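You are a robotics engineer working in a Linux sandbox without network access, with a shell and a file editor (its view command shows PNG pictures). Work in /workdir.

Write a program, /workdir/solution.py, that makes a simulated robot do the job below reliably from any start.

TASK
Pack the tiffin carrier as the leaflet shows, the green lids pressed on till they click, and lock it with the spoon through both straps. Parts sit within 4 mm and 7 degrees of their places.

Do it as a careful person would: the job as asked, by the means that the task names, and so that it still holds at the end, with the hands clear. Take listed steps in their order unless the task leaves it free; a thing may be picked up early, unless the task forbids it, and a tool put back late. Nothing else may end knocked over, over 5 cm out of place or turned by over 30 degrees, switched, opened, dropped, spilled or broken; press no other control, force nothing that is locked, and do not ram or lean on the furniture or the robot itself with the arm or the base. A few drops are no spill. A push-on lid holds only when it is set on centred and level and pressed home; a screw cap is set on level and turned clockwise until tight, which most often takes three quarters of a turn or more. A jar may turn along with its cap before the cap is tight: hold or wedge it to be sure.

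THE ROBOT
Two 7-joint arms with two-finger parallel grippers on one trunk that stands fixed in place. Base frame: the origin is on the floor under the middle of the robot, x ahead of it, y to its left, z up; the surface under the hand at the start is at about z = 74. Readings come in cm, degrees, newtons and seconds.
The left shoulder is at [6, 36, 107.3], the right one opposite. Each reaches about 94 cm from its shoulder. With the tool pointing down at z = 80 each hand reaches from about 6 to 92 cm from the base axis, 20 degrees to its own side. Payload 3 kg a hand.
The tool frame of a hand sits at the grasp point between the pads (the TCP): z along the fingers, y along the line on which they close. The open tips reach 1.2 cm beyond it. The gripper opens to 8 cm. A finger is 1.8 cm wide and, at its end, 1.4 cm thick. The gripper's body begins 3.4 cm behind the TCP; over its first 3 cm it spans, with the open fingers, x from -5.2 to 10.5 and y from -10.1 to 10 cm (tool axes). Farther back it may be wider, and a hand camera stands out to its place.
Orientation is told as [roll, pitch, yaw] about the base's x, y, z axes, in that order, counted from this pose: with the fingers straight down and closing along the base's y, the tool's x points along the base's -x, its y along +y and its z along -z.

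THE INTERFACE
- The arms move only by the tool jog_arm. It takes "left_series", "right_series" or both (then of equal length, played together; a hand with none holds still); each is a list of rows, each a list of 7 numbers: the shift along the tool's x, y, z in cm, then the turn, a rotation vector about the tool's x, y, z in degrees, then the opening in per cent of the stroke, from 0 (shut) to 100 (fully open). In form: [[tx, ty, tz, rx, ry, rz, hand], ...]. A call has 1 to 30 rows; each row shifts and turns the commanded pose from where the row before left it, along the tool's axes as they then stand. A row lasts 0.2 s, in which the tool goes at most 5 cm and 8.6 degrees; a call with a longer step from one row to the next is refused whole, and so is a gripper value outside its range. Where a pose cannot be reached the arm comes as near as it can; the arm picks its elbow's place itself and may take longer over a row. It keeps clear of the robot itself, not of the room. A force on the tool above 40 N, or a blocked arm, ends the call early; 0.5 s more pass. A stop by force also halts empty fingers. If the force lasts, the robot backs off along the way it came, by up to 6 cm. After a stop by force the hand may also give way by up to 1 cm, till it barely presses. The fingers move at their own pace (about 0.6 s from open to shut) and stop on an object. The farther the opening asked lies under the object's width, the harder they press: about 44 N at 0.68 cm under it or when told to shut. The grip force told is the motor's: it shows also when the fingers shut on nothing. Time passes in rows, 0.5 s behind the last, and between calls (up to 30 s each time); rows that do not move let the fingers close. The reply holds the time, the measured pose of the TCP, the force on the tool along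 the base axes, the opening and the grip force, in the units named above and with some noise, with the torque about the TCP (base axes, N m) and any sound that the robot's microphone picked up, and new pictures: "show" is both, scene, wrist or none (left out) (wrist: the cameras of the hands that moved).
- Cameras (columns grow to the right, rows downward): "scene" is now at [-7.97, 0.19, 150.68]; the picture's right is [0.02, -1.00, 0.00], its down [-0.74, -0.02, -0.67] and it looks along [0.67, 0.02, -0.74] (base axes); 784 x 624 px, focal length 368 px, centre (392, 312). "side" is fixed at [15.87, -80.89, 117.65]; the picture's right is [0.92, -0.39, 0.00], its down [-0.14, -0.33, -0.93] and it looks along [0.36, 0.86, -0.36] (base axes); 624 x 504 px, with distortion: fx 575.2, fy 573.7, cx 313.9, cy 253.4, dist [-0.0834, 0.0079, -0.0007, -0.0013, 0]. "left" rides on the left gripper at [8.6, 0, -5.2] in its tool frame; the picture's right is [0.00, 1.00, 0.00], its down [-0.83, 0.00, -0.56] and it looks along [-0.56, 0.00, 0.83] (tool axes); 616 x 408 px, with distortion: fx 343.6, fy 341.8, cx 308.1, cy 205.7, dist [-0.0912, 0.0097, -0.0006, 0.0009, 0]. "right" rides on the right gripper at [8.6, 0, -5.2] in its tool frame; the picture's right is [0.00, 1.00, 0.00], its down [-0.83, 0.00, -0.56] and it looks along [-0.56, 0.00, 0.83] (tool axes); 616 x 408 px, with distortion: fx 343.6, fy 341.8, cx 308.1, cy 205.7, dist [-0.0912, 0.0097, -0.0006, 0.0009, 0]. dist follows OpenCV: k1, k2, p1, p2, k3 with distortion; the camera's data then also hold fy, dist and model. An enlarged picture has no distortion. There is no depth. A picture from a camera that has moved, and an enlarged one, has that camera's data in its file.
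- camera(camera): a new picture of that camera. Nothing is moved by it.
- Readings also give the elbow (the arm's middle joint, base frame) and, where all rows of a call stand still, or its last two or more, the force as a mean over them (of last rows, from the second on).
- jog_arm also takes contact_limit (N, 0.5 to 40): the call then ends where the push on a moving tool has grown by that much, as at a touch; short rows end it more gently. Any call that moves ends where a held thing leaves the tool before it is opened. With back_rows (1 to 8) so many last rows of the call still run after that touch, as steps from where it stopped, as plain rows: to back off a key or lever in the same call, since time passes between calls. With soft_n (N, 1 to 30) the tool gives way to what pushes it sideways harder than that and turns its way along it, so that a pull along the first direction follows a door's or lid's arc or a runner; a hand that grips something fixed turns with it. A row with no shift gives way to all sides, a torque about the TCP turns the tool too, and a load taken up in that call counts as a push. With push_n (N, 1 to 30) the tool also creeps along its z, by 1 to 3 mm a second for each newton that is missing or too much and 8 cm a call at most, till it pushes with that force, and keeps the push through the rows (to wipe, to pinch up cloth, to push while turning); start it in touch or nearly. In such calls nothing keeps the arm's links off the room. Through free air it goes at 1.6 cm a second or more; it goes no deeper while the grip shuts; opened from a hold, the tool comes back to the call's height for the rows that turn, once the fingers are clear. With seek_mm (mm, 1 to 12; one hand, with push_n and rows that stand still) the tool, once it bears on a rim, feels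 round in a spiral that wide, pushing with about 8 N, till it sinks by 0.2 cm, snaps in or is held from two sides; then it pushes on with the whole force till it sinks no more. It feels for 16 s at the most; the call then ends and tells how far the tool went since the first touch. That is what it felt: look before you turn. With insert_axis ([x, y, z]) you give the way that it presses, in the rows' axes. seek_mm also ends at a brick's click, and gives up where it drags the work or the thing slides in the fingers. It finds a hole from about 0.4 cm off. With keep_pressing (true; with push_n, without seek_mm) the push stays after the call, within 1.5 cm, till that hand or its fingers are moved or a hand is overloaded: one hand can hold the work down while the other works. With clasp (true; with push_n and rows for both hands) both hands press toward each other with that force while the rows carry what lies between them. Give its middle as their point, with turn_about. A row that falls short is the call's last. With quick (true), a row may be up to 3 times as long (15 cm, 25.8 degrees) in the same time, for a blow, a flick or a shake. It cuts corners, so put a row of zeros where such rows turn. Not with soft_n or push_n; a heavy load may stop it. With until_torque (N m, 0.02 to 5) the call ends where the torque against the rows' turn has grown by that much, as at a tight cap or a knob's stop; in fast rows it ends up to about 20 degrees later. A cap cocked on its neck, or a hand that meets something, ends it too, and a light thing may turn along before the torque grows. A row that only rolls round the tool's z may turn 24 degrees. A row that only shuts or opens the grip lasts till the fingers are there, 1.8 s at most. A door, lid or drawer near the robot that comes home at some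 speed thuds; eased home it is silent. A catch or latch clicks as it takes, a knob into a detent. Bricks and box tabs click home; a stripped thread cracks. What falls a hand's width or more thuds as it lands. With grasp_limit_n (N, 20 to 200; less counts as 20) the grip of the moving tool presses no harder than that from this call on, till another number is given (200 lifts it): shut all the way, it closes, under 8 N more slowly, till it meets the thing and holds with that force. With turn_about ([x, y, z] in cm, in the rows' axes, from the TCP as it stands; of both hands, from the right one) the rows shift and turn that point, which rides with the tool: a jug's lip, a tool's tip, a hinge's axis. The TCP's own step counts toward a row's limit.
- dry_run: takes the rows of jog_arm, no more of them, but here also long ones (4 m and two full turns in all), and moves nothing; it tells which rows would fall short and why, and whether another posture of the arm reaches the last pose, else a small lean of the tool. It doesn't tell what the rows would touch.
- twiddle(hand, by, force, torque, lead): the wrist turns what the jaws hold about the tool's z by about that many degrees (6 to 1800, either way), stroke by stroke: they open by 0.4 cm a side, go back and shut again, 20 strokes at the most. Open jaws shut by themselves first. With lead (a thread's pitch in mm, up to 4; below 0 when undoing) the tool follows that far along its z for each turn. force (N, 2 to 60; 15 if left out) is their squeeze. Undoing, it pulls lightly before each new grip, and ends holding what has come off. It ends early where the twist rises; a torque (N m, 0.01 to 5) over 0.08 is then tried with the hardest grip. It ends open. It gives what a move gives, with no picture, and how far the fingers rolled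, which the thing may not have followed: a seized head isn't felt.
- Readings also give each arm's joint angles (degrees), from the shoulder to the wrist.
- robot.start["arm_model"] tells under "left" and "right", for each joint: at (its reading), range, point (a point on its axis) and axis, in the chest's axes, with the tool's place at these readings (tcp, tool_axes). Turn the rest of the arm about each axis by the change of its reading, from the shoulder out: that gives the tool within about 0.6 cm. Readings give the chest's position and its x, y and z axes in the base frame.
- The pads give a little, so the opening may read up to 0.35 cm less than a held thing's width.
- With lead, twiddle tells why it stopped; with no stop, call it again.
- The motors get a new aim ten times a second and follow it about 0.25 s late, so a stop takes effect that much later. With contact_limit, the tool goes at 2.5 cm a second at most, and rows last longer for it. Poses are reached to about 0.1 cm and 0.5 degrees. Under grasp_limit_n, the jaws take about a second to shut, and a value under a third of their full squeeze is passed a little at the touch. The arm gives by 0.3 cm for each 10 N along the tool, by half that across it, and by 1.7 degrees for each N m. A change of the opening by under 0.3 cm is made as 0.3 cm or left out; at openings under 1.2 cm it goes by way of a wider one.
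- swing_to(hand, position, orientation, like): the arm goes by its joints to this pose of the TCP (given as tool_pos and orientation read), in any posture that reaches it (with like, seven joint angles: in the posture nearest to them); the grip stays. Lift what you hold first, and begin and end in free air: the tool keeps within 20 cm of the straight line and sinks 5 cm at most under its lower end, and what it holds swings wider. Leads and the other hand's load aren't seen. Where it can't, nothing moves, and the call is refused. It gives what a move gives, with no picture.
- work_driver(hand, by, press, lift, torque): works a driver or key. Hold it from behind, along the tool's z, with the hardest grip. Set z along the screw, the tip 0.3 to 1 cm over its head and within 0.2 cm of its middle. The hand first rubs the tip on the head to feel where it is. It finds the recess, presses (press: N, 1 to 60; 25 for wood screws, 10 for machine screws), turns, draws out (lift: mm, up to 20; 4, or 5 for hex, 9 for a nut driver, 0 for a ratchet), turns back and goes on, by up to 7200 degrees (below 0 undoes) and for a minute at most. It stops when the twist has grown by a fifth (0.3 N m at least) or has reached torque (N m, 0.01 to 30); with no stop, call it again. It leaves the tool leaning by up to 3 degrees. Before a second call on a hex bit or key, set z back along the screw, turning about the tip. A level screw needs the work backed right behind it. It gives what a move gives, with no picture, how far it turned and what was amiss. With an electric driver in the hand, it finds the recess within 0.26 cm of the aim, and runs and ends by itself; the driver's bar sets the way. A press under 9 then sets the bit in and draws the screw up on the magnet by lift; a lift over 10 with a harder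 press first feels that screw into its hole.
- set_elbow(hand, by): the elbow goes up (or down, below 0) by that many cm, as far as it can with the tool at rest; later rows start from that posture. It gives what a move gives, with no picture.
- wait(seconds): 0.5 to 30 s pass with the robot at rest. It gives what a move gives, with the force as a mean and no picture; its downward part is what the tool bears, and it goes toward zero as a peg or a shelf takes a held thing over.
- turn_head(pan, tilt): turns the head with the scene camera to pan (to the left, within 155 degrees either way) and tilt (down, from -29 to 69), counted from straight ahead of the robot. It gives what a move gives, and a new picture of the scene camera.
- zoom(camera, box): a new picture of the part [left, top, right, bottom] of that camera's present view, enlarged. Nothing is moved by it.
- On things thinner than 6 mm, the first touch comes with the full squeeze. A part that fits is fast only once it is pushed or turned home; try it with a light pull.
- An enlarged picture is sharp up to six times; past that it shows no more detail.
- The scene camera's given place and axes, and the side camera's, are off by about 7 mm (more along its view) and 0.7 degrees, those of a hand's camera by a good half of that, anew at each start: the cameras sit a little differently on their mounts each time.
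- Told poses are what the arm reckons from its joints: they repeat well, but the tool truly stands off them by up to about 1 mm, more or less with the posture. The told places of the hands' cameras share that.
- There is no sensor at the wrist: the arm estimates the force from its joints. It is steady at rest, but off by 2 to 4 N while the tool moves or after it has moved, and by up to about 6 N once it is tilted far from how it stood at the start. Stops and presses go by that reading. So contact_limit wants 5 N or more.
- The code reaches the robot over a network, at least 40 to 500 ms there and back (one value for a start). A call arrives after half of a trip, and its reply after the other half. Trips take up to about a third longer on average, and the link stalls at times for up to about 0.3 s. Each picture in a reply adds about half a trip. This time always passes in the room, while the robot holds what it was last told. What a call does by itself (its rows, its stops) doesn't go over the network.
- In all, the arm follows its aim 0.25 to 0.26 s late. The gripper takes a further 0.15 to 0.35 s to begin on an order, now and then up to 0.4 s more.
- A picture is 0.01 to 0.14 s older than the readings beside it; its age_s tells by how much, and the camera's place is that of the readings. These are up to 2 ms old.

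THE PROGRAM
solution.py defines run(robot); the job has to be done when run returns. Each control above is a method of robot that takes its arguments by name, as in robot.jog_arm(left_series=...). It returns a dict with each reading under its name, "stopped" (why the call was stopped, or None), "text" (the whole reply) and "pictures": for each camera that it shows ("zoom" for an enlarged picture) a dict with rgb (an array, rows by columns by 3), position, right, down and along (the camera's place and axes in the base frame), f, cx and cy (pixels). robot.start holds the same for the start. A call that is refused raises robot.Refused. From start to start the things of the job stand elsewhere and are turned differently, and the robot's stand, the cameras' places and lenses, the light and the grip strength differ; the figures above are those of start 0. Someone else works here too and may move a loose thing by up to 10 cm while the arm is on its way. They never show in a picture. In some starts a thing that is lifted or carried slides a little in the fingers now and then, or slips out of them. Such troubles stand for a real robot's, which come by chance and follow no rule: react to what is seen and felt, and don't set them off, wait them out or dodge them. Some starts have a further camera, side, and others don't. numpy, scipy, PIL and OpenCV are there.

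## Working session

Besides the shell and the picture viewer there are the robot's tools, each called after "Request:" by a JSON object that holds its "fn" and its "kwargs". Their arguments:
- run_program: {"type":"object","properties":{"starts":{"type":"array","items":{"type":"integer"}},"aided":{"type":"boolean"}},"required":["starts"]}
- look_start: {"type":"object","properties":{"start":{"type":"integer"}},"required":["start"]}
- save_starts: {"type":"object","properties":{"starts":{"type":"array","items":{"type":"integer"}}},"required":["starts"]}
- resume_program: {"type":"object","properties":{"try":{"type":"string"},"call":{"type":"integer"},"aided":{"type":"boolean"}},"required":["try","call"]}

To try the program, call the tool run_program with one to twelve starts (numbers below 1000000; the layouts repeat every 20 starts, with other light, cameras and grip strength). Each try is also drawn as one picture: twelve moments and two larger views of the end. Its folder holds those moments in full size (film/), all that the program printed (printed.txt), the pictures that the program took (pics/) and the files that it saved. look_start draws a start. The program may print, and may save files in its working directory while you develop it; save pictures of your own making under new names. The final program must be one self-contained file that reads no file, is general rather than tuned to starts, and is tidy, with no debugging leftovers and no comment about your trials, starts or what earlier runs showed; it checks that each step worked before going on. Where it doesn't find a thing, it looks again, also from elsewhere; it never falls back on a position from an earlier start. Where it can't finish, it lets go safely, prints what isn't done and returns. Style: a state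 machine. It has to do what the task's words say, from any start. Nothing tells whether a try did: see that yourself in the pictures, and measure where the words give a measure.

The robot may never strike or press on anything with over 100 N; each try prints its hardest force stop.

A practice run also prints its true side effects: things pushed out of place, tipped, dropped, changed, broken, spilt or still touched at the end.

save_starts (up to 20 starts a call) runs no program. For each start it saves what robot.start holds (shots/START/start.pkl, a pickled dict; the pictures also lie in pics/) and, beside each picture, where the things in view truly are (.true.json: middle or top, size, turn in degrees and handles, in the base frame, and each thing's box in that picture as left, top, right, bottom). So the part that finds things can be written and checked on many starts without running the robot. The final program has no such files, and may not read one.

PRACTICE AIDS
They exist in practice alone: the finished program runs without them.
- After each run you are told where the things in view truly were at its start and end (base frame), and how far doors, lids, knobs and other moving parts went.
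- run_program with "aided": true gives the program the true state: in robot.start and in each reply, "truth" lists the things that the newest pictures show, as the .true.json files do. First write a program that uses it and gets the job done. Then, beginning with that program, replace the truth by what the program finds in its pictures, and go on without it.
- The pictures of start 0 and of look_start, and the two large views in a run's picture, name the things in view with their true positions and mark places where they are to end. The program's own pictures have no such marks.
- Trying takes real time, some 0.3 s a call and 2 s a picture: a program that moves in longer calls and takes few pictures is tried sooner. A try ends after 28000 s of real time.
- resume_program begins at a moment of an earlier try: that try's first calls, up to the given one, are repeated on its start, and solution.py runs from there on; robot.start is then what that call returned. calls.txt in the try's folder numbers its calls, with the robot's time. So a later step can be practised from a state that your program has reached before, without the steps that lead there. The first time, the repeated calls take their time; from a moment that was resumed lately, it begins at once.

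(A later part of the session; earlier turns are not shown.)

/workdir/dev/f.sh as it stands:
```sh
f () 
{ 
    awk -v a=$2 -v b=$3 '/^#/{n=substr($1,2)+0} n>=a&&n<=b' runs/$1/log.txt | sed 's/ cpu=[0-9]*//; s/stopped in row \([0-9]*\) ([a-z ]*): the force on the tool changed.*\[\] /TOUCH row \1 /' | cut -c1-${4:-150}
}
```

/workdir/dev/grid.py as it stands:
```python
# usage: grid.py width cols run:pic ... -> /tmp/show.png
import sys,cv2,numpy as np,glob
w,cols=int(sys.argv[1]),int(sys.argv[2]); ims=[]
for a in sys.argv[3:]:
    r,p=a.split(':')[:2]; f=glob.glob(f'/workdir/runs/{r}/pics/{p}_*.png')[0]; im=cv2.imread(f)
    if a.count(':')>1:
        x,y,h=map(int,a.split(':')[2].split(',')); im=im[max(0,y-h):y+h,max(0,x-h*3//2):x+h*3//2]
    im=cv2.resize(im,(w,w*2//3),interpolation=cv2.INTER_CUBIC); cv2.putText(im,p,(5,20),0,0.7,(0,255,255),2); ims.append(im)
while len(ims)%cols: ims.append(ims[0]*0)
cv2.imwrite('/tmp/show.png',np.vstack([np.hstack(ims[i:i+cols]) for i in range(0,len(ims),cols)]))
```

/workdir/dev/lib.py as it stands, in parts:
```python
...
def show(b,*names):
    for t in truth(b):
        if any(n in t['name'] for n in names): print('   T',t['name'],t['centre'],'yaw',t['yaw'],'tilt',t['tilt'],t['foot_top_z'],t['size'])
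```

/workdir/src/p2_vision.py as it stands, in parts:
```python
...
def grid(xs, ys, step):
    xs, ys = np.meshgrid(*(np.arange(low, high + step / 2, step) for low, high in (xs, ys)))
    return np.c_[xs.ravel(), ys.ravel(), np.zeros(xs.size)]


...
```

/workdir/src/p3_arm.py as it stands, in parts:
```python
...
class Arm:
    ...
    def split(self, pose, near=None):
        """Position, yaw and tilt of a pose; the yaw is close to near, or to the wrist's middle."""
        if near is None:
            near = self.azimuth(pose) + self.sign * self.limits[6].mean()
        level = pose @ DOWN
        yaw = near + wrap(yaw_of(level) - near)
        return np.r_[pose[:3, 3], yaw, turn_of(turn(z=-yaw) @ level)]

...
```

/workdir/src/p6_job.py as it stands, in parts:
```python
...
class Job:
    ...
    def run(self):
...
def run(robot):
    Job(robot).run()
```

Request:
{"fn": "run_program", "kwargs": {"starts": [123,124,125,126,127,128,129,130], "aided": true}}

```text
start 123: the program ran to its end; ended at 1282 s after 722 calls; force stops 0; side effects: none; picture: runs/038_start123/film.png
truly, at the start (base frame, cm): tiffin carrier frame middle [50.1, -17.9, 83.3], turned 94.0 degrees; rice tin middle [36.5, 2.4, 77.0], turned -93.0 degrees; small inner plate middle [54.0, -54.5, 75.2], turned -90.0 degrees; empty tiffin tin middle [37.3, 18.8, 77.0], turned -93.0 degrees; empty tiffin tin middle [52.1, 1.6, 77.0], turned -93.0 degrees; tiffin lid middle [52.8, 18.0, 75.6], turned -93.0 degrees; tiffin handle middle [57.3, -39.7, 77.3], turned -103.0 degrees; long locking spoon middle [33.3, -45.8, 75.7], turned -90.0 degrees; chutney pot middle [40.3, -34.7, 75.7], turned -90.0 degrees; small white idli middle [44.0, -50.6, 75.5], turned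 -179.0 degrees; chutney pot middle [40.3, -42.2, 75.7], turned -90.0 degrees; small white idli middle [41.8, -57.2, 75.5], turned -90.0 degrees; green pot lid middle [48.1, -34.7, 74.9], turned -90.0 degrees; green pot lid middle [48.7, -43.2, 74.9], turned -70.0 degrees; lunch tray middle [44.8, -45.7, 74.9], turned -90.0 degrees; tin tray middle [44.7, 10.2, 74.7], turned -93.0 degrees
truly, at the end (base frame, cm): tiffin carrier frame middle [50.1, -18.0, 83.3], turned 92.0 degrees; rice tin middle [50.1, -18.0, 77.0], turned -88.0 degrees; small inner plate middle [50.1, -18.0, 78.0], turned 122.0 degrees; empty tiffin tin middle [50.1, -17.9, 86.2], turned -88.0 degrees; empty tiffin tin middle [50.1, -18.0, 81.6], turned -88.0 degrees; tiffin lid middle [50.2, -17.9, 89.4], turned -137.0 degrees; tiffin handle middle [50.1, -17.9, 93.7], turned -88.0 degrees; long locking spoon middle [50.1, -20.0, 91.1], turned -89.0 degrees; chutney pot middle [50.0, -15.5, 80.9], turned 107.0 degrees; small white idli middle [50.0, -15.2, 85.3], turned 48.0 degrees; chutney pot middle [50.1, -20.5, 80.9], turned 31.0 degrees; small white idli middle [50.3, -20.4, 85.3], turned 91.0 degrees; green pot lid middle [50.0, -15.5, 82.2], turned -119.0 degrees; green pot lid middle [50.1, -20.5, 82.3], turned 141.0 degrees; yellow t-shirt middle [50.4, 56.7, 76.8], its own corners (two of the hem, then the upper outer ends) [[48.1, 51.6, 74.1], [42.6, 61.8, 74.2], [42.2, 61.1, 74.2], [55.1, 54.3, 74.1]], the middle of its top edge [56.2, 61.5, 74.5], 19% lying open; lunch tray middle [44.8, -45.7, 74.9], turned -90.0 degrees
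search rice tin #44; drop rice tin z85; The rice tin slipped out of the hand.
search rice tin #80; drop idli z92; The idli slipped out of the hand.
search idli #434; drop idli z86; The idli slipped out of the hand.
search idli #511; inject 3.2; The spoon did not go home.
The carrier is packed and locked.
t=1282 cpu=132 calls=722

start 124: the program ran to its end; ended at 1623 s after 903 calls; force stops 0; side effects: none; picture: runs/038_start124/film.png
truly, at the start (base frame, cm): tiffin carrier frame middle [67.5, 0.6, 83.3], turned -91.0 degrees; rice tin middle [51.3, 20.1, 77.0], turned -93.0 degrees; small inner plate middle [69.1, -34.7, 75.2], turned -92.0 degrees; empty tiffin tin middle [52.0, 36.4, 77.0], turned -93.0 degrees; empty tiffin tin middle [67.0, 18.3, 77.0], turned -21.0 degrees; tiffin lid middle [69.8, 36.8, 75.6], turned -168.0 degrees; tiffin handle middle [72.2, -20.1, 77.3], turned 71.0 degrees; long locking spoon middle [48.7, -25.3, 75.7], turned -92.0 degrees; chutney pot middle [56.1, -14.4, 75.7], turned -92.0 degrees; small white idli middle [59.0, -29.2, 75.5], turned -83.0 degrees; chutney pot middle [55.9, -21.9, 75.7], turned -92.0 degrees; small white idli middle [56.8, -36.9, 75.5], turned -92.0 degrees; green pot lid middle [63.9, -14.7, 74.9], turned -92.0 degrees; green pot lid middle [63.7, -22.2, 74.9], turned -92.0 degrees; lunch tray middle [60.2, -25.6, 74.9], turned -92.0 degrees; tin tray middle [59.4, 27.9, 74.7], turned -93.0 degrees
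truly, at the end (base frame, cm): tiffin carrier frame middle [67.6, 0.7, 83.3], turned -92.0 degrees; rice tin middle [67.6, 0.7, 77.0], turned -92.0 degrees; small inner plate middle [67.6, 0.7, 78.0], turned 115.0 degrees; empty tiffin tin middle [67.7, 0.7, 81.6], turned 88.0 degrees; empty tiffin tin middle [67.6, 0.7, 86.2], turned 88.0 degrees; tiffin lid middle [67.6, 0.6, 89.4], turned 81.0 degrees; tiffin handle middle [67.7, 0.8, 93.7], turned 88.0 degrees; long locking spoon middle [67.7, -1.4, 91.1], turned -92.0 degrees; chutney pot middle [67.6, -1.8, 80.9], turned -94.0 degrees; small white idli middle [67.7, 3.4, 85.3], turned 140.0 degrees; chutney pot middle [67.6, 3.1, 80.9], turned -125.0 degrees; small white idli middle [67.5, -1.9, 85.3], turned -94.0 degrees; green pot lid middle [67.6, 3.1, 82.2], turned -124.0 degrees; green pot lid middle [67.6, -1.8, 82.3], turned -148.0 degrees
set_aside rice tin #59; set_aside rice tin #86; drop green lid z99; The green lid slipped out of the hand.
search green lid #296; set_aside green lid #318; search green lid #336; set_aside green lid #359; drop empty tin z91; The empty tin slipped out of the hand.
search empty tin #521; drop idli z93; The idli slipped out of the hand.
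search idli #584; The tiffin lid slipped out of the hand.
search tiffin lid #694; The tiffin lid slipped out of the hand.
search tiffin lid #716; inject 2.8; The carrier is packed and locked.
t=1622 cpu=157 calls=903

start 125: the program ran to its end; ended at 1422 s after 747 calls; force stops 0; side effects: none; picture: runs/038_start125/film.png
truly, at the start (base frame, cm): tiffin carrier frame middle [46.8, -14.8, 83.3], turned 135.0 degrees; rice tin middle [42.0, 4.1, 77.0], turned -90.0 degrees; small inner plate middle [59.0, -49.5, 75.2], turned -90.0 degrees; empty tiffin tin middle [42.0, 20.5, 77.0], turned -90.0 degrees; empty tiffin tin middle [57.6, 4.1, 77.0], turned -90.0 degrees; tiffin lid middle [59.4, 22.7, 75.6], turned 2.0 degrees; tiffin handle middle [60.8, -33.9, 77.3], turned -90.0 degrees; long locking spoon middle [38.3, -40.8, 75.7], turned -90.0 degrees; chutney pot middle [45.3, -29.7, 75.7], turned -90.0 degrees; small white idli middle [46.8, -44.7, 75.5], turned -90.0 degrees; chutney pot middle [45.3, -37.2, 75.7], turned -90.0 degrees; small white idli middle [46.8, -52.2, 75.5], turned -90.0 degrees; green pot lid middle [53.1, -29.7, 74.9], turned -90.0 degrees; green pot lid middle [54.8, -39.0, 74.9], turned 171.0 degrees; lunch tray middle [49.8, -40.7, 74.9], turned -90.0 degrees; tin tray middle [49.8, 12.3, 74.7], turned -90.0 degrees
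truly, at the end (base frame, cm): tiffin carrier frame middle [46.8, -14.6, 83.3], turned 134.0 degrees; rice tin middle [46.8, -14.6, 77.0], turned 134.0 degrees; small inner plate middle [46.7, -14.6, 78.0], turned 179.0 degrees; empty tiffin tin middle [46.8, -14.5, 86.2], turned -47.0 degrees; empty tiffin tin middle [46.8, -14.5, 81.6], turned -46.0 degrees; tiffin lid middle [46.8, -14.6, 89.4], turned -40.0 degrees; tiffin handle middle [46.8, -14.5, 93.7], turned -46.0 degrees; long locking spoon middle [48.3, -16.1, 91.1], turned -47.0 degrees; chutney pot middle [45.0, -12.7, 80.9], turned 145.0 degrees; small white idli middle [48.4, -16.4, 85.3], turned -17.0 degrees; chutney pot middle [48.6, -16.2, 80.9], turned 106.0 degrees; small white idli middle [45.0, -12.9, 85.3], turned -47.0 degrees; green pot lid middle [45.0, -12.6, 82.3], turned 121.0 degrees; green pot lid middle [48.6, -16.2, 82.2], turned 124.0 degrees; yellow t-shirt middle [55.4, 61.7, 76.8], its own corners (two of the hem, then the upper outer ends) [[53.1, 56.6, 74.1], [47.6, 66.8, 74.2], [47.2, 66.1, 74.2], [60.1, 59.3, 74.1]], the middle of its top edge [61.2, 66.5, 74.5], 19% lying open; lunch tray middle [49.8, -40.7, 74.9], turned -90.0 degrees
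search rice tin #44; drop chutney pot z88; The chutney pot slipped out of the hand.
search chutney pot #184; drop empty tin z88; The empty tin slipped out of the hand.
search empty tin #389; drop idli z97; The idli slipped out of the hand.
search idli #502; search tiffin lid #562; inject 2.7; The carrier is packed and locked.
t=1422 cpu=144 calls=747

start 126: the program ran to its end; ended at 1366 s after 784 calls; force stops 0; side effects: none; picture: runs/038_start126/film.png
truly, at the start (base frame, cm): tiffin carrier frame middle [53.8, -10.6, 83.3], turned 19.0 degrees; rice tin middle [37.4, 10.2, 77.0], turned -93.0 degrees; small inner plate middle [54.0, -44.5, 75.2], turned -90.0 degrees; empty tiffin tin middle [38.3, 26.5, 77.0], turned -93.0 degrees; empty tiffin tin middle [53.0, 9.3, 77.0], turned -93.0 degrees; tiffin lid middle [53.8, 25.7, 75.6], turned -93.0 degrees; tiffin handle middle [55.8, -28.9, 77.3], turned -90.0 degrees; long locking spoon middle [33.3, -35.8, 75.7], turned -90.0 degrees; chutney pot middle [40.3, -24.7, 75.7], turned -90.0 degrees; small white idli middle [41.8, -39.7, 75.5], turned -90.0 degrees; chutney pot middle [40.3, -32.2, 75.7], turned -90.0 degrees; small white idli middle [41.8, -47.2, 75.5], turned -90.0 degrees; green pot lid middle [48.1, -24.7, 74.9], turned -90.0 degrees; green pot lid middle [48.1, -32.2, 74.9], turned -90.0 degrees; tin tray middle [45.6, 17.9, 74.7], turned -93.0 degrees; lunch tray middle [44.8, -35.7, 74.9], turned -90.0 degrees
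truly, at the end (base frame, cm): tiffin carrier frame middle [54.1, -10.2, 83.3], turned 21.0 degrees; rice tin middle [54.1, -10.2, 77.0], turned 21.0 degrees; small inner plate middle [54.1, -10.2, 78.0], turned -129.0 degrees; empty tiffin tin middle [54.1, -10.1, 86.2], turned -159.0 degrees; empty tiffin tin middle [54.0, -10.2, 81.6], turned -159.0 degrees; tiffin lid middle [54.1, -10.2, 89.4], turned 92.0 degrees; tiffin handle middle [54.2, -10.1, 93.7], turned -159.0 degrees; long locking spoon middle [52.1, -10.9, 91.1], turned -159.0 degrees; chutney pot middle [56.3, -9.4, 80.9], turned 2.0 degrees; small white idli middle [56.3, -9.3, 85.3], turned 67.0 degrees; chutney pot middle [51.5, -11.0, 80.9], turned -39.0 degrees; small white idli middle [51.5, -11.1, 85.3], turned 22.0 degrees; green pot lid middle [51.5, -11.0, 82.2], turned 85.0 degrees; green pot lid middle [56.3, -9.4, 82.2], turned -130.0 degrees; yellow t-shirt middle [50.4, 66.7, 76.8], its own corners (two of the hem, then the upper outer ends) [[48.1, 61.6, 74.1], [42.6, 71.8, 74.2], [42.2, 71.1, 74.2], [55.1, 64.3, 74.1]], the middle of its top edge [56.2, 71.5, 74.5], 19% lying open; lunch tray middle [44.8, -35.7, 74.9], turned -90.0 degrees
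The rice tin did not go home.
set_aside rice tin #78; drop green lid z93; The green lid slipped out of the hand.
search green lid #340; set_aside green lid #362; drop tiffin lid z92; The tiffin lid slipped out of the hand.
search tiffin lid #562; drop handle z89; The handle slipped out of the hand.
search handle #625; search spoon #672; rescue; set_aside spoon #694; inject 3.2; The spoon did not go home.
The carrier is packed and locked.
t=1366 cpu=128 calls=784

start 127: the program ran to its end; ended at 1315 s after 721 calls; force stops 0; side effects: none; picture: runs/038_start127/film.png
truly, at the start (base frame, cm): tiffin carrier frame middle [64.3, -4.4, 83.3], turned -7.0 degrees; rice tin middle [51.5, 17.2, 77.0], turned -94.0 degrees; small inner plate middle [67.5, -39.0, 75.2], turned -94.0 degrees; empty tiffin tin middle [52.5, 33.6, 77.0], turned -94.0 degrees; empty tiffin tin middle [66.6, 14.1, 77.0], turned -67.0 degrees; tiffin lid middle [68.1, 32.6, 75.6], turned -94.0 degrees; tiffin handle middle [70.5, -23.5, 77.3], turned -94.0 degrees; long locking spoon middle [47.5, -28.8, 75.7], turned -94.0 degrees; chutney pot middle [55.3, -18.2, 75.7], turned -94.0 degrees; small white idli middle [81.5, -38.2, 75.1], turned 1.0 degrees; chutney pot middle [55.9, -30.5, 75.7], turned 25.0 degrees; small white idli middle [55.1, -40.7, 75.5], turned -94.0 degrees; green pot lid middle [63.1, -18.8, 74.9], turned -94.0 degrees; green pot lid middle [62.5, -26.3, 74.9], turned -94.0 degrees; tin tray middle [59.8, 24.9, 74.7], turned -94.0 degrees; lunch tray middle [59.0, -29.5, 74.9], turned -94.0 degrees
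truly, at the end (base frame, cm): tiffin carrier frame middle [64.4, -4.4, 83.3], turned -7.0 degrees; rice tin middle [64.4, -4.3, 77.0], turned 173.0 degrees; small inner plate middle [64.4, -4.3, 78.0], turned -70.0 degrees; empty tiffin tin middle [64.4, -4.4, 81.6], turned 173.0 degrees; empty tiffin tin middle [64.4, -4.4, 86.2], turned 173.0 degrees; tiffin lid middle [64.5, -4.4, 89.4], turned -70.0 degrees; tiffin handle middle [64.5, -4.3, 93.7], turned 173.0 degrees; long locking spoon middle [62.4, -4.1, 91.1], turned 173.0 degrees; chutney pot middle [61.9, -4.2, 80.9], turned 153.0 degrees; small white idli middle [61.9, -4.1, 85.3], turned 174.0 degrees; chutney pot middle [66.9, -4.8, 80.9], turned 137.0 degrees; small white idli middle [67.1, -4.9, 85.3], turned -11.0 degrees; green pot lid middle [61.9, -4.2, 82.2], turned 154.0 degrees; green pot lid middle [66.9, -4.8, 82.3], turned -104.0 degrees
search inner plate #94; drop inner plate z85; The inner plate slipped out of the hand.
search inner plate #120; drop idli z86; The idli slipped out of the hand.
search idli #483; drop tiffin lid z85; The tiffin lid slipped out of the hand.
search tiffin lid #553; inject 2.7; The spoon did not go home.
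The carrier is packed and locked.
t=1315 cpu=136 calls=721

start 128: the program ran to its end; ended at 1364 s after 724 calls; force stops 0; side effects: none; picture: runs/038_start128/film.png
truly, at the start (base frame, cm): tiffin carrier frame middle [62.3, -6.0, 83.3], turned 21.0 degrees; rice tin middle [52.2, 14.0, 77.0], turned -92.0 degrees; small inner plate middle [69.0, -44.5, 75.2], turned -90.0 degrees; empty tiffin tin middle [52.9, 30.4, 77.0], turned -92.0 degrees; empty tiffin tin middle [67.7, 13.3, 77.0], turned -92.0 degrees; tiffin lid middle [68.9, 28.1, 75.6], turned 6.0 degrees; tiffin handle middle [70.8, -28.9, 77.3], turned -90.0 degrees; long locking spoon middle [48.3, -35.8, 75.7], turned -90.0 degrees; chutney pot middle [55.3, -24.7, 75.7], turned -90.0 degrees; small white idli middle [56.8, -39.7, 75.5], turned -90.0 degrees; chutney pot middle [80.7, -40.8, 75.3], turned 10.0 degrees; small white idli middle [56.8, -47.2, 75.5], turned -90.0 degrees; green pot lid middle [63.1, -24.7, 74.9], turned -90.0 degrees; green pot lid middle [63.1, -32.2, 74.9], turned -90.0 degrees; lunch tray middle [59.8, -35.7, 74.9], turned -90.0 degrees; tin tray middle [60.3, 21.8, 74.7], turned -92.0 degrees
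truly, at the end (base frame, cm): tiffin carrier frame middle [62.3, -5.8, 83.3], turned 21.0 degrees; rice tin middle [62.4, -5.7, 77.0], turned -158.0 degrees; small inner plate middle [62.4, -5.9, 78.0], turned 58.0 degrees; empty tiffin tin middle [62.4, -5.8, 86.2], turned 21.0 degrees; empty tiffin tin middle [62.5, -5.7, 81.6], turned -159.0 degrees; tiffin lid middle [62.4, -5.7, 89.4], turned -18.0 degrees; tiffin handle middle [62.4, -5.7, 93.7], turned -159.0 degrees; long locking spoon middle [60.4, -6.5, 91.1], turned -158.0 degrees; chutney pot middle [64.8, -4.9, 80.9], turned 165.0 degrees; small white idli middle [60.2, -6.8, 85.3], turned -128.0 degrees; chutney pot middle [60.2, -6.7, 80.9], turned -164.0 degrees; small white idli middle [64.7, -4.9, 85.3], turned 21.0 degrees; green pot lid middle [64.8, -4.9, 82.2], turned -6.0 degrees; green pot lid middle [60.2, -6.7, 82.2], turned 139.0 degrees
drop inner plate z90; The inner plate slipped out of the hand.
search inner plate #96; The chutney pot slipped out of the hand.
search chutney pot #229; drop green lid z93; The green lid slipped out of the hand.
search green lid #292; set_aside green lid #315; drop tiffin lid z94; The tiffin lid slipped out of the hand.
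search tiffin lid #570; inject 2.9; The spoon did not go home.
The carrier is packed and locked.
t=1364 cpu=130 calls=724

start 129: the program ran to its end; ended at 1329 s after 765 calls; force stops 0; side effects: none; picture: runs/038_start129/film.png
truly, at the start (base frame, cm): tiffin carrier frame middle [63.1, -1.7, 83.3], turned 2.0 degrees; rice tin middle [46.4, 16.6, 77.0], turned -85.0 degrees; small inner plate middle [64.0, -39.5, 75.2], turned -90.0 degrees; empty tiffin tin middle [44.9, 33.0, 77.0], turned -85.0 degrees; empty tiffin tin middle [61.9, 18.0, 77.0], turned -85.0 degrees; tiffin lid middle [62.8, 33.6, 75.6], turned 22.0 degrees; tiffin handle middle [65.8, -23.9, 77.3], turned -90.0 degrees; long locking spoon middle [43.3, -30.8, 75.7], turned -90.0 degrees; chutney pot middle [50.3, -19.7, 75.7], turned -90.0 degrees; small white idli middle [76.0, -33.1, 75.1], turned -121.0 degrees; chutney pot middle [50.3, -27.2, 75.7], turned -90.0 degrees; small white idli middle [51.8, -42.2, 75.5], turned -90.0 degrees; green pot lid middle [58.1, -19.7, 74.9], turned -90.0 degrees; green pot lid middle [58.1, -27.2, 74.9], turned -90.0 degrees; lunch tray middle [54.8, -30.7, 74.9], turned -90.0 degrees; tin tray middle [53.4, 25.5, 74.7], turned -85.0 degrees
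truly, at the end (base frame, cm): tiffin carrier frame middle [63.1, -1.8, 83.3], turned 1.0 degrees; rice tin middle [63.1, -1.8, 77.0], turned -179.0 degrees; small inner plate middle [63.0, -2.0, 78.0], turned 31.0 degrees; empty tiffin tin middle [63.1, -1.8, 86.2], turned -178.0 degrees; empty tiffin tin middle [63.1, -1.9, 81.6], turned -179.0 degrees; tiffin lid middle [63.1, -1.8, 89.4], turned 24.0 degrees; tiffin handle middle [63.2, -1.8, 93.7], turned -179.0 degrees; long locking spoon middle [45.6, -2.1, 74.2], turned -178.0 degrees; chutney pot middle [60.5, -1.8, 80.9], turned 166.0 degrees; small white idli middle [65.7, -1.7, 85.3], turned 105.0 degrees; chutney pot middle [65.6, -1.9, 80.9], turned 121.0 degrees; small white idli middle [60.6, -1.9, 85.3], turned -173.0 degrees; green pot lid middle [65.6, -1.9, 82.3], turned -14.0 degrees; green pot lid middle [60.5, -1.8, 82.3], turned 106.0 degrees; yellow t-shirt middle [60.4, 71.7, 76.8], its own corners (two of the hem, then the upper outer ends) [[58.1, 66.6, 74.1], [52.6, 76.8, 74.2], [52.2, 76.1, 74.2], [65.1, 69.3, 74.1]], the middle of its top edge [66.2, 76.5, 74.5], 19% lying open
drop chutney pot z100; The chutney pot slipped out of the hand.
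search chutney pot #204; search idli #397; drop tiffin lid z89; The tiffin lid slipped out of the hand.
search tiffin lid #512; drop spoon z101; The spoon slipped out of the hand.
search spoon #604; search spoon #623; inject 3.2; The spoon did not go home.
give_up spoon #763; Not done: spoon
t=1329 cpu=149 calls=764

start 130: the program ran to its end; ended at 1248 s after 709 calls; force stops 0; side effects: none; picture: runs/038_start130/film.png
truly, at the start (base frame, cm): tiffin carrier frame middle [50.5, -4.5, 83.3], turned -108.0 degrees; rice tin middle [37.0, 14.1, 77.0], turned -90.0 degrees; small inner plate middle [54.0, -39.5, 75.2], turned -90.0 degrees; empty tiffin tin middle [37.0, 30.5, 77.0], turned -90.0 degrees; empty tiffin tin middle [51.8, 17.2, 77.0], turned -94.0 degrees; tiffin lid middle [53.3, 32.9, 75.6], turned 110.0 degrees; tiffin handle middle [55.8, -23.9, 77.3], turned -90.0 degrees; long locking spoon middle [33.3, -30.8, 75.7], turned -90.0 degrees; chutney pot middle [40.3, -19.7, 75.7], turned -90.0 degrees; small white idli middle [41.8, -34.7, 75.5], turned -90.0 degrees; chutney pot middle [40.5, -25.6, 75.7], turned -171.0 degrees; small white idli middle [41.8, -42.2, 75.5], turned -90.0 degrees; green pot lid middle [48.1, -19.7, 74.9], turned -90.0 degrees; green pot lid middle [48.1, -27.2, 74.9], turned -90.0 degrees; lunch tray middle [44.8, -30.7, 74.9], turned -90.0 degrees; tin tray middle [44.8, 22.3, 74.7], turned -90.0 degrees
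truly, at the end (base frame, cm): tiffin carrier frame middle [50.6, -4.7, 83.3], turned -107.0 degrees; rice tin middle [50.7, -4.6, 77.0], turned -107.0 degrees; small inner plate middle [50.8, -4.5, 78.0], turned -80.0 degrees; empty tiffin tin middle [50.6, -4.7, 86.2], turned -107.0 degrees; empty tiffin tin middle [50.6, -4.6, 81.6], turned -107.0 degrees; tiffin lid middle [50.5, -4.7, 89.4], turned -56.0 degrees; tiffin handle middle [50.6, -4.7, 93.7], turned -106.0 degrees; long locking spoon middle [51.2, -2.7, 91.1], turned 74.0 degrees; chutney pot middle [51.3, -2.3, 80.9], turned -121.0 degrees; small white idli middle [51.4, -2.1, 85.3], turned 44.0 degrees; chutney pot middle [49.9, -7.0, 80.9], turned -127.0 degrees; small white idli middle [49.9, -7.3, 85.3], turned 74.0 degrees; green pot lid middle [50.0, -7.0, 82.3], turned 29.0 degrees; green pot lid middle [51.3, -2.3, 82.3], turned -48.0 degrees; yellow t-shirt middle [50.4, 71.7, 76.8], its own corners (two of the hem, then the upper outer ends) [[48.1, 66.6, 74.1], [42.6, 76.8, 74.2], [42.2, 76.1, 74.2], [55.1, 69.3, 74.1]], the middle of its top edge [56.2, 76.5, 74.5], 19% lying open
drop rice tin z84; The rice tin slipped out of the hand.
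search rice tin #63; drop empty tin z102; The empty tin slipped out of the hand.
search empty tin #161; drop spoon z91; The spoon slipped out of the hand.
search spoon #595; The spoon slipped out of the hand.
search spoon #616; inject 3.2; The spoon did not go home.
The carrier is packed and locked.
t=1248 cpu=139 calls=709
```

```bash
cd /workdir && source dev/f.sh; f 038_start129 600 770 | grep -v lookout
```

```text
#602 t=1033 RECOVER spoon
   grip 4.2 4.2 0.0 F [-1.7, -0.7, -0.8]
#604 t=1036 CHOOSE spoon
#604 t=1036 SEARCH spoon
   fallen ['p114r', 'p115r'] spoon [0.89,0.89,0.89] [43.1,-42.3,74.5] tilt 9 err[0.05,-0.06,0.35] yaw-0.3 TILT8
#611 t=1046 CHOOSE spoon
   plan right cost 4.8  lean -9 [43.1,-42.3,74.5] yaw 85 place [-9.7,0.0,16.78] 0
#611 t=1046 APPROACH spoon
   loc p116r spoon L0.90 q0.90 n229 d [0.05,0.04,0.0] -0.0 err[0.02,-0.0,0.36] yaw-0.3 TILT8 
   loc p117r spoon L0.90 q0.90 n415 d [0.02,0.01,-0.01] 0.0 err[0.01,0.02,0.35] yaw-0.3 TILT8 
#617 t=1057 GRASP spoon
   feel 0.05 miss 0.06 F [-0.8, 1.3, -0.5]
   grip 0.0 0.92 23.8 F [-1.0, -0.1, 11.7]
   grip 4.2 4.24 0.0 F [-1.2, 0.5, 0.2]
#623 t=1072 CHOOSE spoon
#623 t=1072 SEARCH spoon
   fallen ['p118r', 'p119r'] spoon [0.89,0.89,0.89] [43.1,-42.2,74.6] tilt 8 err[0.05,-0.13,0.49] yaw-0.5 TILT8
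#630 t=1082 CHOOSE spoon
   plan right cost 6.5  lean -18 [43.1,-42.2,74.6] yaw 81 place [-9.7,0.0,16.78] 0
#630 t=1082 APPROACH spoon
   loc p120r spoon L0.90 q0.90 n216 d [-0.05,-0.01,0.0] 0.1 err[0.05,-0.18,0.49] yaw-0.4 TILT8 
   loc p121r spoon L0.88 q0.88 n424 d [0.05,0.02,-0.01] -0.0 err[0.04,-0.13,0.48] yaw-0.5 TILT8 
#636 t=1094 GRASP spoon
   feel 0.02 miss 0.09 F [-1.5, -0.5, 0.0]
   grip 0.0 0.72 23.7 F [-0.4, -0.6, 2.3]
   grip 4.2 4.24 0.1 F [-0.9, -0.3, -0.3]
#643 t=1108 CHOOSE spoon
#643 t=1108 SEARCH spoon
   fallen ['p122r', 'p123r'] spoon [0.89,0.89,0.89] [42.9,-42.0,74.4] tilt 9 err[0.12,-0.1,0.31] yaw-0.5 TILT8
#650 t=1118 CHOOSE spoon
   plan right cost 11.8  lean -9 [42.9,-42.0,74.4] yaw 81 place [-9.7,0.0,16.78] 0
#650 t=1118 APPROACH spoon
   loc p124r spoon L0.90 q0.90 n229 d [0.03,0.07,0.0] 0.0 err[0.05,-0.06,0.31] yaw-0.5 TILT8 
   loc p125r spoon L0.90 q0.90 n416 d [0.05,0.01,0.01] -0.1 err[0.05,-0.01,0.33] yaw-0.5 TILT8 
#656 t=1129 GRASP spoon
   feel 0.03 miss 0.09 F [-0.1, -0.5, -0.9]
   grip 0.0 0.92 24.0 F [0.5, 0.8, 14.2]
   grip 4.2 4.2 0.0 F [-1.3, 0.9, -1.5]
#663 t=1145 CHOOSE spoon
#663 t=1145 SEARCH spoon
   fallen ['p126r', 'p127r'] spoon [0.89,0.89,0.89] [43.1,-42.1,74.5] tilt 9 err[0.01,-0.1,0.43] yaw0.1 TILT8
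#670 t=1154 CHOOSE spoon
   plan right cost 11.4  lean -18 [43.1,-42.1,74.5] yaw 78 place [-9.7,0.0,16.78] 0
#670 t=1154 APPROACH spoon
   loc p128r spoon L0.89 q0.89 n216 d [-0.01,0.02,0.0] 0.0 err[-0.02,-0.11,0.43] yaw0.1 TILT8 
   loc p129r spoon L0.86 q0.86 n427 d [0.06,0.02,-0.01] 0.0 err[-0.02,-0.05,0.42] yaw0.1 TILT8 
#676 t=1166 GRASP spoon
   feel 0.03 miss 0.08 F [-1.1, -0.4, -2.6]
   grip 0.0 0.92 24.2 F [0.2, -0.2, 16.1]
   grip 4.2 4.16 0.0 F [-1.9, -0.3, -0.4]
#684 t=1183 CHOOSE spoon
#684 t=1183 SEARCH spoon
   fallen ['p130r', 'p131r'] spoon [0.88,0.88,0.88] [43.9,-42.1,74.4] tilt 2 err[0.03,-0.18,0.53] yaw0.2 TILT2
#691 t=1193 CHOOSE spoon
   plan right cost 3.7  lean 0 [43.9,-42.1,74.4] yaw 62 place [-9.7,0.0,16.78] 0
#691 t=1193 APPROACH spoon
   loc p132r spoon L0.90 q0.90 n227 d [0.05,0.05,-0.03] -0.1 err[0.01,-0.12,0.5] yaw0.2 TILT2 
   loc p133r spoon L0.92 q0.92 n391 d [0.02,0.0,-0.0] 0.0 err[0.02,-0.1,0.5] yaw0.2 TILT2 
#697 t=1203 GRASP spoon
   feel -0.04 miss 0.05 F [-1.2, 0.5, 0.2]
   grip 0.0 2.88 24.3 F [-1.2, 0.4, 0.2]
#703 t=1213 LIFT spoon
#704 t=1215 CARRY spoon
   loc p134r carrier L0.57 q0.57 n525 d [-0.13,-0.12,0.05] -0.1 err[-0.2,-0.19,0.01] yaw0.4 
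#707 t=1221 ALIGN spoon
#709 t=1225 AIM_SPOON spoon
     REFUSED swing_to it found no way there; nothing moved
   swing False [56.0,-2.0,110.0] [40.0,7.0,-0.0,110.0,-13.0,52.0,-132.0] [-46.0,-33.0,1.0,149.0,1.0,63.0,-46.0] dt 0
   loc p135L carrier L0.47 q0.47 n538 d [-0.06,0.19,-0.01] -0.2 err[-0.13,-0.0,-0.01] yaw0.2 
   free ['p135L', 'p136L'] spoon L0.85 d [-0.1,0.16,0.09] [-0.4,-0.1,-0.5] err[-0.13,0.11,0.14] yaw-0.1 tip [-8.43,-0.19,0.16]
   INJECT pitch 3.2
#722 t=1246 THREAD spoon
   feel 0.05 miss 0.09 F [-1.5, 0.5, -0.5]
     #726 jog_arm TOUCH row 21 F [-2.8, 1.3, 3.5] [50.15, -2.21, 91.43]
     #726 SLIDE spoon thread [-0.0,0.0,-0.2,4.0,-0.3] w 2.88 z 91
     #727 jog_arm TOUCH row 3 F [-2.5, -0.2, 3.5] [50.81, -2.16, 91.52]
     #728 jog_arm TOUCH row 3 F [-2.2, 0.9, 2.5] [51.17, -2.15, 91.56]
     #729 jog_arm TOUCH row 6 F [-2.1, 0.3, 6.1] [51.73, -2.08, 91.56]
   feel 0.66 miss 0.75 F [-2.1, 0.3, 6.1]
#729 t=1259 UNJAM spoon
   loc p138r carrier L0.48 q0.48 n350 d [0.05,-0.09,-0.04] -0.2 err[-0.11,-0.07,-0.04] yaw-0.2 
     #732 SLIDE spoon unjam [0.0,-0.1,0.2,-2.0,-0.0] w 2.88 z 91
   loc p139r carrier L0.51 q0.51 n213 d [-0.02,-0.1,0.01] 0.3 err[-0.18,-0.08,0.01] yaw0.3 
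   loc p140r carrier L0.34 q0.34 n169 d [-0.07,-0.09,0.01] 0.2 err[-0.23,-0.07,0.0] yaw0.2 
   loc p141r carrier L0.44 q0.44 n138 d [-0.12,-0.07,0.01] 0.2 err[-0.28,-0.05,0.0] yaw0.3 
   loc p142r carrier L0.29 q0.29 n94 d [-0.85,0.2,0.01] -2.6 err[-1.01,0.2,0.0] yaw-2.6 NOT FOUND
#739 t=1272 RELEASE spoon
     #740 jog_arm  ['heard: thud'] F [-0.3, 0.6, -1.6] [37.43, -2.3, 91.32]
   grip 4.2 4.16 0.0 F [-0.3, 0.6, -1.6]
#743 t=1281 INSPECT spoon
   loc p143r carrier L0.60 q0.60 n635 d [0.09,-0.12,0.01] 0.4 err[-0.06,-0.1,0.0] yaw0.5 
   loc p144r carrier L0.52 q0.52 n682 d [0.03,0.1,0.0] -0.0 err[-0.03,-0.0,0.0] yaw0.4 
   free ['p143r', 'p144r'] spoon L0.17 d [0.79,-1.23,-0.42] [-0.6,0.6,0.1] err[16.15,-1.02,16.8] yaw-0.5 TILT2 tip [8.39,-1.2,-0.6]
   free ['p143r', 'p144r'] spoon L0.40 d [-0.84,1.24,-0.51] [2.8,-0.1,0.1] err[20.51,-0.94,16.7] yaw-0.6 TILT2 tip [-6.75,-1.23,-0.49]
#748 t=1289 CHOOSE spoon
   plan right cost 2.9  lean 0 [73.7,-2.9,90.2] yaw -179 place [-9.7,0.0,16.78] 0
#750 t=1298 GRASP spoon
   feel 0.05 miss 0.06 F [-2.3, 0.7, -1.8]
   grip 0.0 0.0 18.8 F [-2.1, 0.5, -1.1]
   grip 4.2 4.16 0.0 F [-2.0, 0.4, -1.2]
#758 t=1313 INSPECT spoon
   loc p145r carrier L0.59 q0.59 n627 d [-0.07,-0.02,0.07] 0.2 err[-0.1,-0.09,0.0] yaw0.5 
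   loc p146r carrier L0.54 q0.54 n681 d [0.06,0.06,0.01] -0.4 err[-0.04,-0.03,0.02] yaw0.2 
   free ['p145r', 'p146r'] spoon L0.17 d [0.82,-1.23,-0.46] [-2.3,0.1,-0.1] err[16.16,-1.05,16.8] yaw-0.6 TILT2 tip [8.42,-1.22,-0.49]
   free ['p145r', 'p146r'] spoon L0.39 d [-0.89,1.25,-0.39] [3.6,0.4,0.0] err[20.53,-0.95,16.86] yaw-0.6 TILT2 tip [-6.71,-1.22,-0.52]
#763 t=1324 GIVE_UP spoon
```

```bash
cd /workdir && source dev/f.sh; f 038_start124 56 62; f 038_start124 78 88; f 038_start124 296 385; echo; f 038_start126 340 365; echo; f 038_start128 292 317
```

```text
#56 t=114 CARRY rice tin
     #58 SLIDE rice tin carry [-0.0,-0.0,0.6,1.0,-4.5] w 0.31 z 103
   free ['p19l'] rice tin L0.57 d [0.14,0.01,-0.62] [-0.7,0.1,-2.2] err[0.08,-0.16,0.08] yaw3.3 TILT1
#59 t=120 SET_ASIDE rice tin
   feel 0.01 miss 0.10 F [0.8, -3.2, -3.5]
   grip 2.4 2.41 0.1 F [0.7, -2.9, -0.2]
#80 t=158 ALIGN rice tin
     #82 SLIDE rice tin align [0.1,-0.0,0.6,1.0,2.7] w 0.34 z 98
   free ['p23l'] rice tin L0.61 d [-0.02,-0.04,-0.56] [-0.6,-0.3,3.3] err[0.02,-0.12,0.06] yaw0.3 TILT1
#86 t=165 SET_ASIDE rice tin
   feel 0.05 miss 0.11 F [0.6, -3.7, -5.9]
   grip 2.4 2.45 0.1 F [1.1, -3.5, -2.9]
#296 t=541 CHOOSE green lid
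#296 t=541 SEARCH green lid
   fallen ['p59r', 'p60r'] green lid [0.71,0.71,0.71] [65.2,-17.4,74.8] tilt 7 err[0.03,0.08,0.63] TILT17
#303 t=550 CHOOSE green lid
   plan right cost 6.6  lean 15 [65.2,-17.4,74.8] yaw 120 place [-2.55,-0.01,7.8] 0
#303 t=550 APPROACH green lid
   loc p61r green lid L0.71 q0.71 n51 d [-0.09,-0.05,-0.0] -0.0 err[-0.06,0.02,0.63] TILT17 
   loc p61r green lid L0.62 q0.62 n37 d [0.01,-0.04,0.0] 0.0 err[0.02,0.01,-0.0] 
   loc p61r carrier L0.66 q0.66 n813 d [-0.02,0.01,-0.01] 0.1 err[-0.05,-0.11,0.0] yaw0.0 
   loc p61r handle L0.37 q0.86 n178 d [0.01,0.01,0.0] -0.0 err[0.03,0.03,0.0] yaw-0.5 
   loc p61r idli L0.70 q0.70 n42 d [-0.01,-0.0,0.0] 0.0 err[-0.01,-0.01,0.0] 
   loc p62r green lid L0.62 q0.62 n115 d [0.03,0.18,0.01] 0.0 err[-0.03,0.2,0.65] TILT17 
#309 t=559 GRASP green lid
   feel -0.05 miss 0.07 F [0.3, 2.0, 0.2]
   grip 4.3 4.56 17.8 F [0.1, 1.9, 0.3]
#314 t=568 LIFT green lid
#315 t=570 CARRY green lid
     #317 SLIDE green lid carry [0.1,0.0,0.1,-7.0,-2.4] w 4.56 z 103
   free ['p63r'] green lid L0.72 d [-0.0,0.01,0.07] [0.1,-11.4,0.0] err[-0.04,-0.17,0.45] TILT10
#318 t=579 SET_ASIDE green lid
   feel 0.15 miss 0.16 F [1.3, -0.8, 4.3]
   grip 6.0 6.05 0.0 F [0.4, -1.1, 0.7]
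#324 t=596 CHOOSE green lid
   plan right cost 4.7  lean 15 [49.7,-0.5,74.0] yaw 135 place [2.44,0.13,7.8] 180
#324 t=596 APPROACH green lid
   loc p64r green lid L0.70 q0.70 n49 d [-0.28,-0.06,-0.0] -0.0 err[0.0,-0.03,-0.0] 
   loc p64r carrier L0.67 q0.67 n1139 d [-0.03,-0.01,-0.03] -0.1 err[-0.06,-0.08,-0.03] yaw-0.1 
   loc p65r green lid L0.76 q0.76 n112 d [-0.01,0.02,-0.01] -0.0 err[-0.01,-0.01,-0.01] 
#329 t=605 GRASP green lid
     #334 jog_arm TOUCH row 3 F [-0.4, 0.2, 2.4] [48.86, 0.01, 76.54]
     #335 jog_arm TOUCH row 3 F [0.1, -0.2, 2.6] [48.88, 0.07, 76.56]
   feel 1.00 miss 1.01 F [0.1, -0.2, 2.6]
#336 t=618 CHOOSE green lid
#336 t=618 SEARCH green lid
   fallen ['p66r', 'p67r'] green lid [0.71,0.71,0.71] [50.7,4.6,74.3] tilt 17 err[-0.04,-0.16,0.28]
#343 t=627 CHOOSE green lid
   plan right cost 4.8  lean 15 [50.7,4.6,74.3] yaw -135 place [2.44,0.13,7.8] 180
#343 t=627 APPROACH green lid
   loc p68r green lid L0.65 q0.65 n50 d [0.08,0.02,-0.0] -0.0 err[0.03,-0.14,0.27] 
   loc p68r carrier L0.68 q0.68 n957 d [0.05,-0.03,0.03] -0.0 err[-0.09,-0.13,0.0] yaw-0.1 
   loc p69r green lid L0.42 q0.42 n120 d [0.11,0.22,0.05] 0.0 err[0.15,0.08,0.24] 
#349 t=638 GRASP green lid
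   feel -0.00 miss 0.09 F [1.1, 2.2, -0.3]
   grip 4.3 4.52 18.2 F [1.0, 2.4, -0.2]
#355 t=648 LIFT green lid
#356 t=651 CARRY green lid
     #358 SLIDE green lid carry [-0.1,-0.0,0.0,9.0,-0.2] w 4.52 z 103
   free ['p70r'] green lid L0.50 d [0.04,-0.17,0.28] [-0.1,17.7,0.0] err[0.11,-0.55,1.02] TILT15
#359 t=658 SET_ASIDE green lid
     #363 jog_arm TOUCH row 4 F [-0.2, 1.1, -1.3] [50.46, -0.43, 76.18]
     #363 SLIDE green lid set_aside [0.1,0.1,-0.0,-4.0,0.1] w 4.52 z 76
     #364 jog_arm TOUCH row 5 F [-1.3, 0.9, -0.4] [50.44, -0.53, 75.9]
     #364 SLIDE green lid set_aside [-0.0,-0.0,0.0,-7.0,-0.6] w 4.52 z 76
   feel 0.23 miss 0.23 F [-2.2, -1.2, 4.0]
   grip 6.0 6.02 0.1 F [-0.4, -0.7, -0.8]
#367 t=678 CHOOSE green lid
   plan right cost 4.7  lean 15 [49.7,-0.5,74.0] yaw 165 place [2.44,0.13,7.8] 180
#367 t=678 APPROACH green lid
   loc p71r green lid L0.66 q0.66 n48 d [0.66,-0.03,-0.0] -0.0 err[0.04,0.0,-0.0] 
   loc p71r carrier L0.66 q0.66 n1051 d [-0.02,0.0,-0.02] -0.0 err[-0.09,-0.1,-0.02] yaw-0.1 
   loc p72r green lid L0.76 q0.76 n112 d [-0.01,0.02,-0.0] 0.0 err[0.03,0.02,-0.01] 
#372 t=688 GRASP green lid
   feel -0.00 miss 0.06 F [-0.3, 0.0, 0.7]
   grip 4.3 4.56 18.0 F [-0.4, -0.1, 0.5]
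#378 t=698 LIFT green lid
#379 t=700 CARRY green lid
   free ['p73r'] green lid L0.77 d [0.0,0.01,-0.02] [0.0,1.0,0.0] err[-0.01,-0.02,-0.01]
   loc p73r carrier L0.66 q0.66 n1206 d [-0.04,0.05,0.01] 0.1 err[-0.04,-0.06,-0.01] yaw-0.0 
#382 t=706 ALIGN green lid
     #383 SLIDE green lid align [0.1,0.0,0.4,1.0,6.3] w 4.45 z 103
   free ['p74r'] green lid L0.42 d [-0.01,0.07,-0.69] [-0.1,-5.4,-0.0] err[-0.04,0.28,-0.41] TILT1

#340 t=607 CHOOSE green lid
#340 t=607 SEARCH green lid
   fallen ['p66r', 'p67r'] green lid [0.69,0.69,0.67] [47.9,-24.5,74.5] tilt 11 err[-0.13,0.02,0.06]
#347 t=615 CHOOSE green lid
   plan right cost 5.2  lean 15 [47.9,-24.5,74.5] yaw 105 place [-2.56,0.12,7.8] 0
#347 t=615 APPROACH green lid
   loc p68r green lid L0.73 q0.73 n48 d [-0.01,0.04,-0.0] -0.0 err[-0.13,0.06,0.06] 
   loc p68r carrier L0.59 q0.59 n886 d [-0.01,-0.0,0.01] 0.1 err[-0.25,-0.14,-0.01] yaw-0.4 
   loc p68r handle L0.74 q0.82 n122 d [-0.02,-0.02,0.0] -0.1 err[-0.12,-0.03,-0.0] yaw0.2 
   loc p69r green lid L0.59 q0.59 n117 d [0.06,-0.18,0.01] -0.0 err[-0.08,-0.12,0.04] 
#353 t=623 GRASP green lid
   feel -0.03 miss 0.07 F [1.9, -1.3, 0.9]
   grip 4.3 4.51 19.4 F [1.9, -1.3, 0.8]
#358 t=631 LIFT green lid
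#359 t=633 CARRY green lid
     #361 SLIDE green lid carry [0.0,0.1,-0.0,11.0,-0.6] w 4.51 z 103
   free ['p70r'] green lid L0.69 d [0.0,-0.04,-0.21] [0.1,10.5,-0.0] err[-0.13,-0.12,0.4] TILT11
#362 t=639 SET_ASIDE green lid
     #366 SLIDE green lid set_aside [0.0,-0.1,0.1,-9.0,2.8] w 4.51 z 76
   feel 0.16 miss 0.16 F [1.1, 0.4, 3.5]
   grip 6.0 6.02 0.1 F [2.0, -2.3, 1.7]

#292 t=566 CHOOSE green lid
#292 t=566 SEARCH green lid
   fallen ['p60r', 'p61r'] green lid [0.72,0.72,0.71] [63.1,-24.5,74.4] tilt 10 err[0.0,-0.01,0.01]
#299 t=576 CHOOSE green lid
   plan right cost 5.2  lean 15 [63.1,-24.5,74.4] yaw 105 place [-2.44,-0.04,7.8] 0
#299 t=576 APPROACH green lid
   loc p62r green lid L0.76 q0.76 n48 d [-0.07,0.07,-0.0] 0.0 err[-0.07,0.06,0.02] 
   loc p62r green lid L0.75 q0.75 n38 d [-0.04,0.02,0.0] -0.0 err[-0.1,-0.07,-0.0] 
   loc p62r carrier L0.63 q0.63 n855 d [0.0,-0.04,0.01] 0.6 err[-0.02,-0.15,-0.0] yaw0.8 
   loc p62r handle L0.69 q0.83 n128 d [-0.0,-0.04,-0.0] 0.0 err[-0.12,-0.1,-0.0] yaw-0.0 
   loc p63r green lid L0.66 q0.66 n117 d [0.02,-0.04,-0.02] -0.0 err[-0.04,0.03,-0.0] 
#305 t=585 GRASP green lid
   feel 0.05 miss 0.12 F [0.0, -1.2, 2.5]
   grip 4.3 4.52 17.2 F [0.9, -1.0, 2.3]
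#311 t=595 LIFT green lid
#312 t=597 CARRY green lid
     #314 SLIDE green lid carry [-0.1,0.1,0.0,9.0,0.3] w 4.56 z 103
   free ['p64r'] green lid L0.47 d [0.0,-0.02,0.05] [0.2,11.6,-0.0] err[-0.17,-0.15,0.47] TILT10
#315 t=604 SET_ASIDE green lid
     #319 jog_arm TOUCH row 8 F [-0.5, -0.2, 1.5] [48.51, 0.59, 75.73]
     #319 SLIDE green lid set_aside [0.0,-0.0,-0.1,-6.0,0.1] w 4.56 z 76
   feel 0.15 miss 0.16 F [-0.5, -0.2, 1.5]
   grip 6.0 6.04 0.1 F [-0.5, -0.3, 1.5]
```

```bash
cd /workdir && cat > dev/pp.py <<'EOF'
# usage: pp.py width cols run:pNN ... (program picture numbers as in log.txt) -> /tmp/show.png
import sys,glob,os,subprocess
args=[]
for a in sys.argv[3:]:
    r,p,*rest=a.split(':')
    fs=[f for f in sorted(glob.glob(f'/workdir/runs/{r}/pics/*.png'),key=lambda f:int(os.path.basename(f).split('_')[0])) if not os.path.basename(f).startswith('000_')]
    args.append(':'.join([r,os.path.basename(fs[int(p)-1]).split('_')[0],*rest]))
subprocess.run(['python3','/workdir/dev/grid.py',*sys.argv[1:3],*args],check=True)
EOF
python3 dev/pp.py 600 3 038_start129:114 038_start129:115 038_start129:117 038_start129:121 038_start129:133 038_start129:142
```

```text
(no output)
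```

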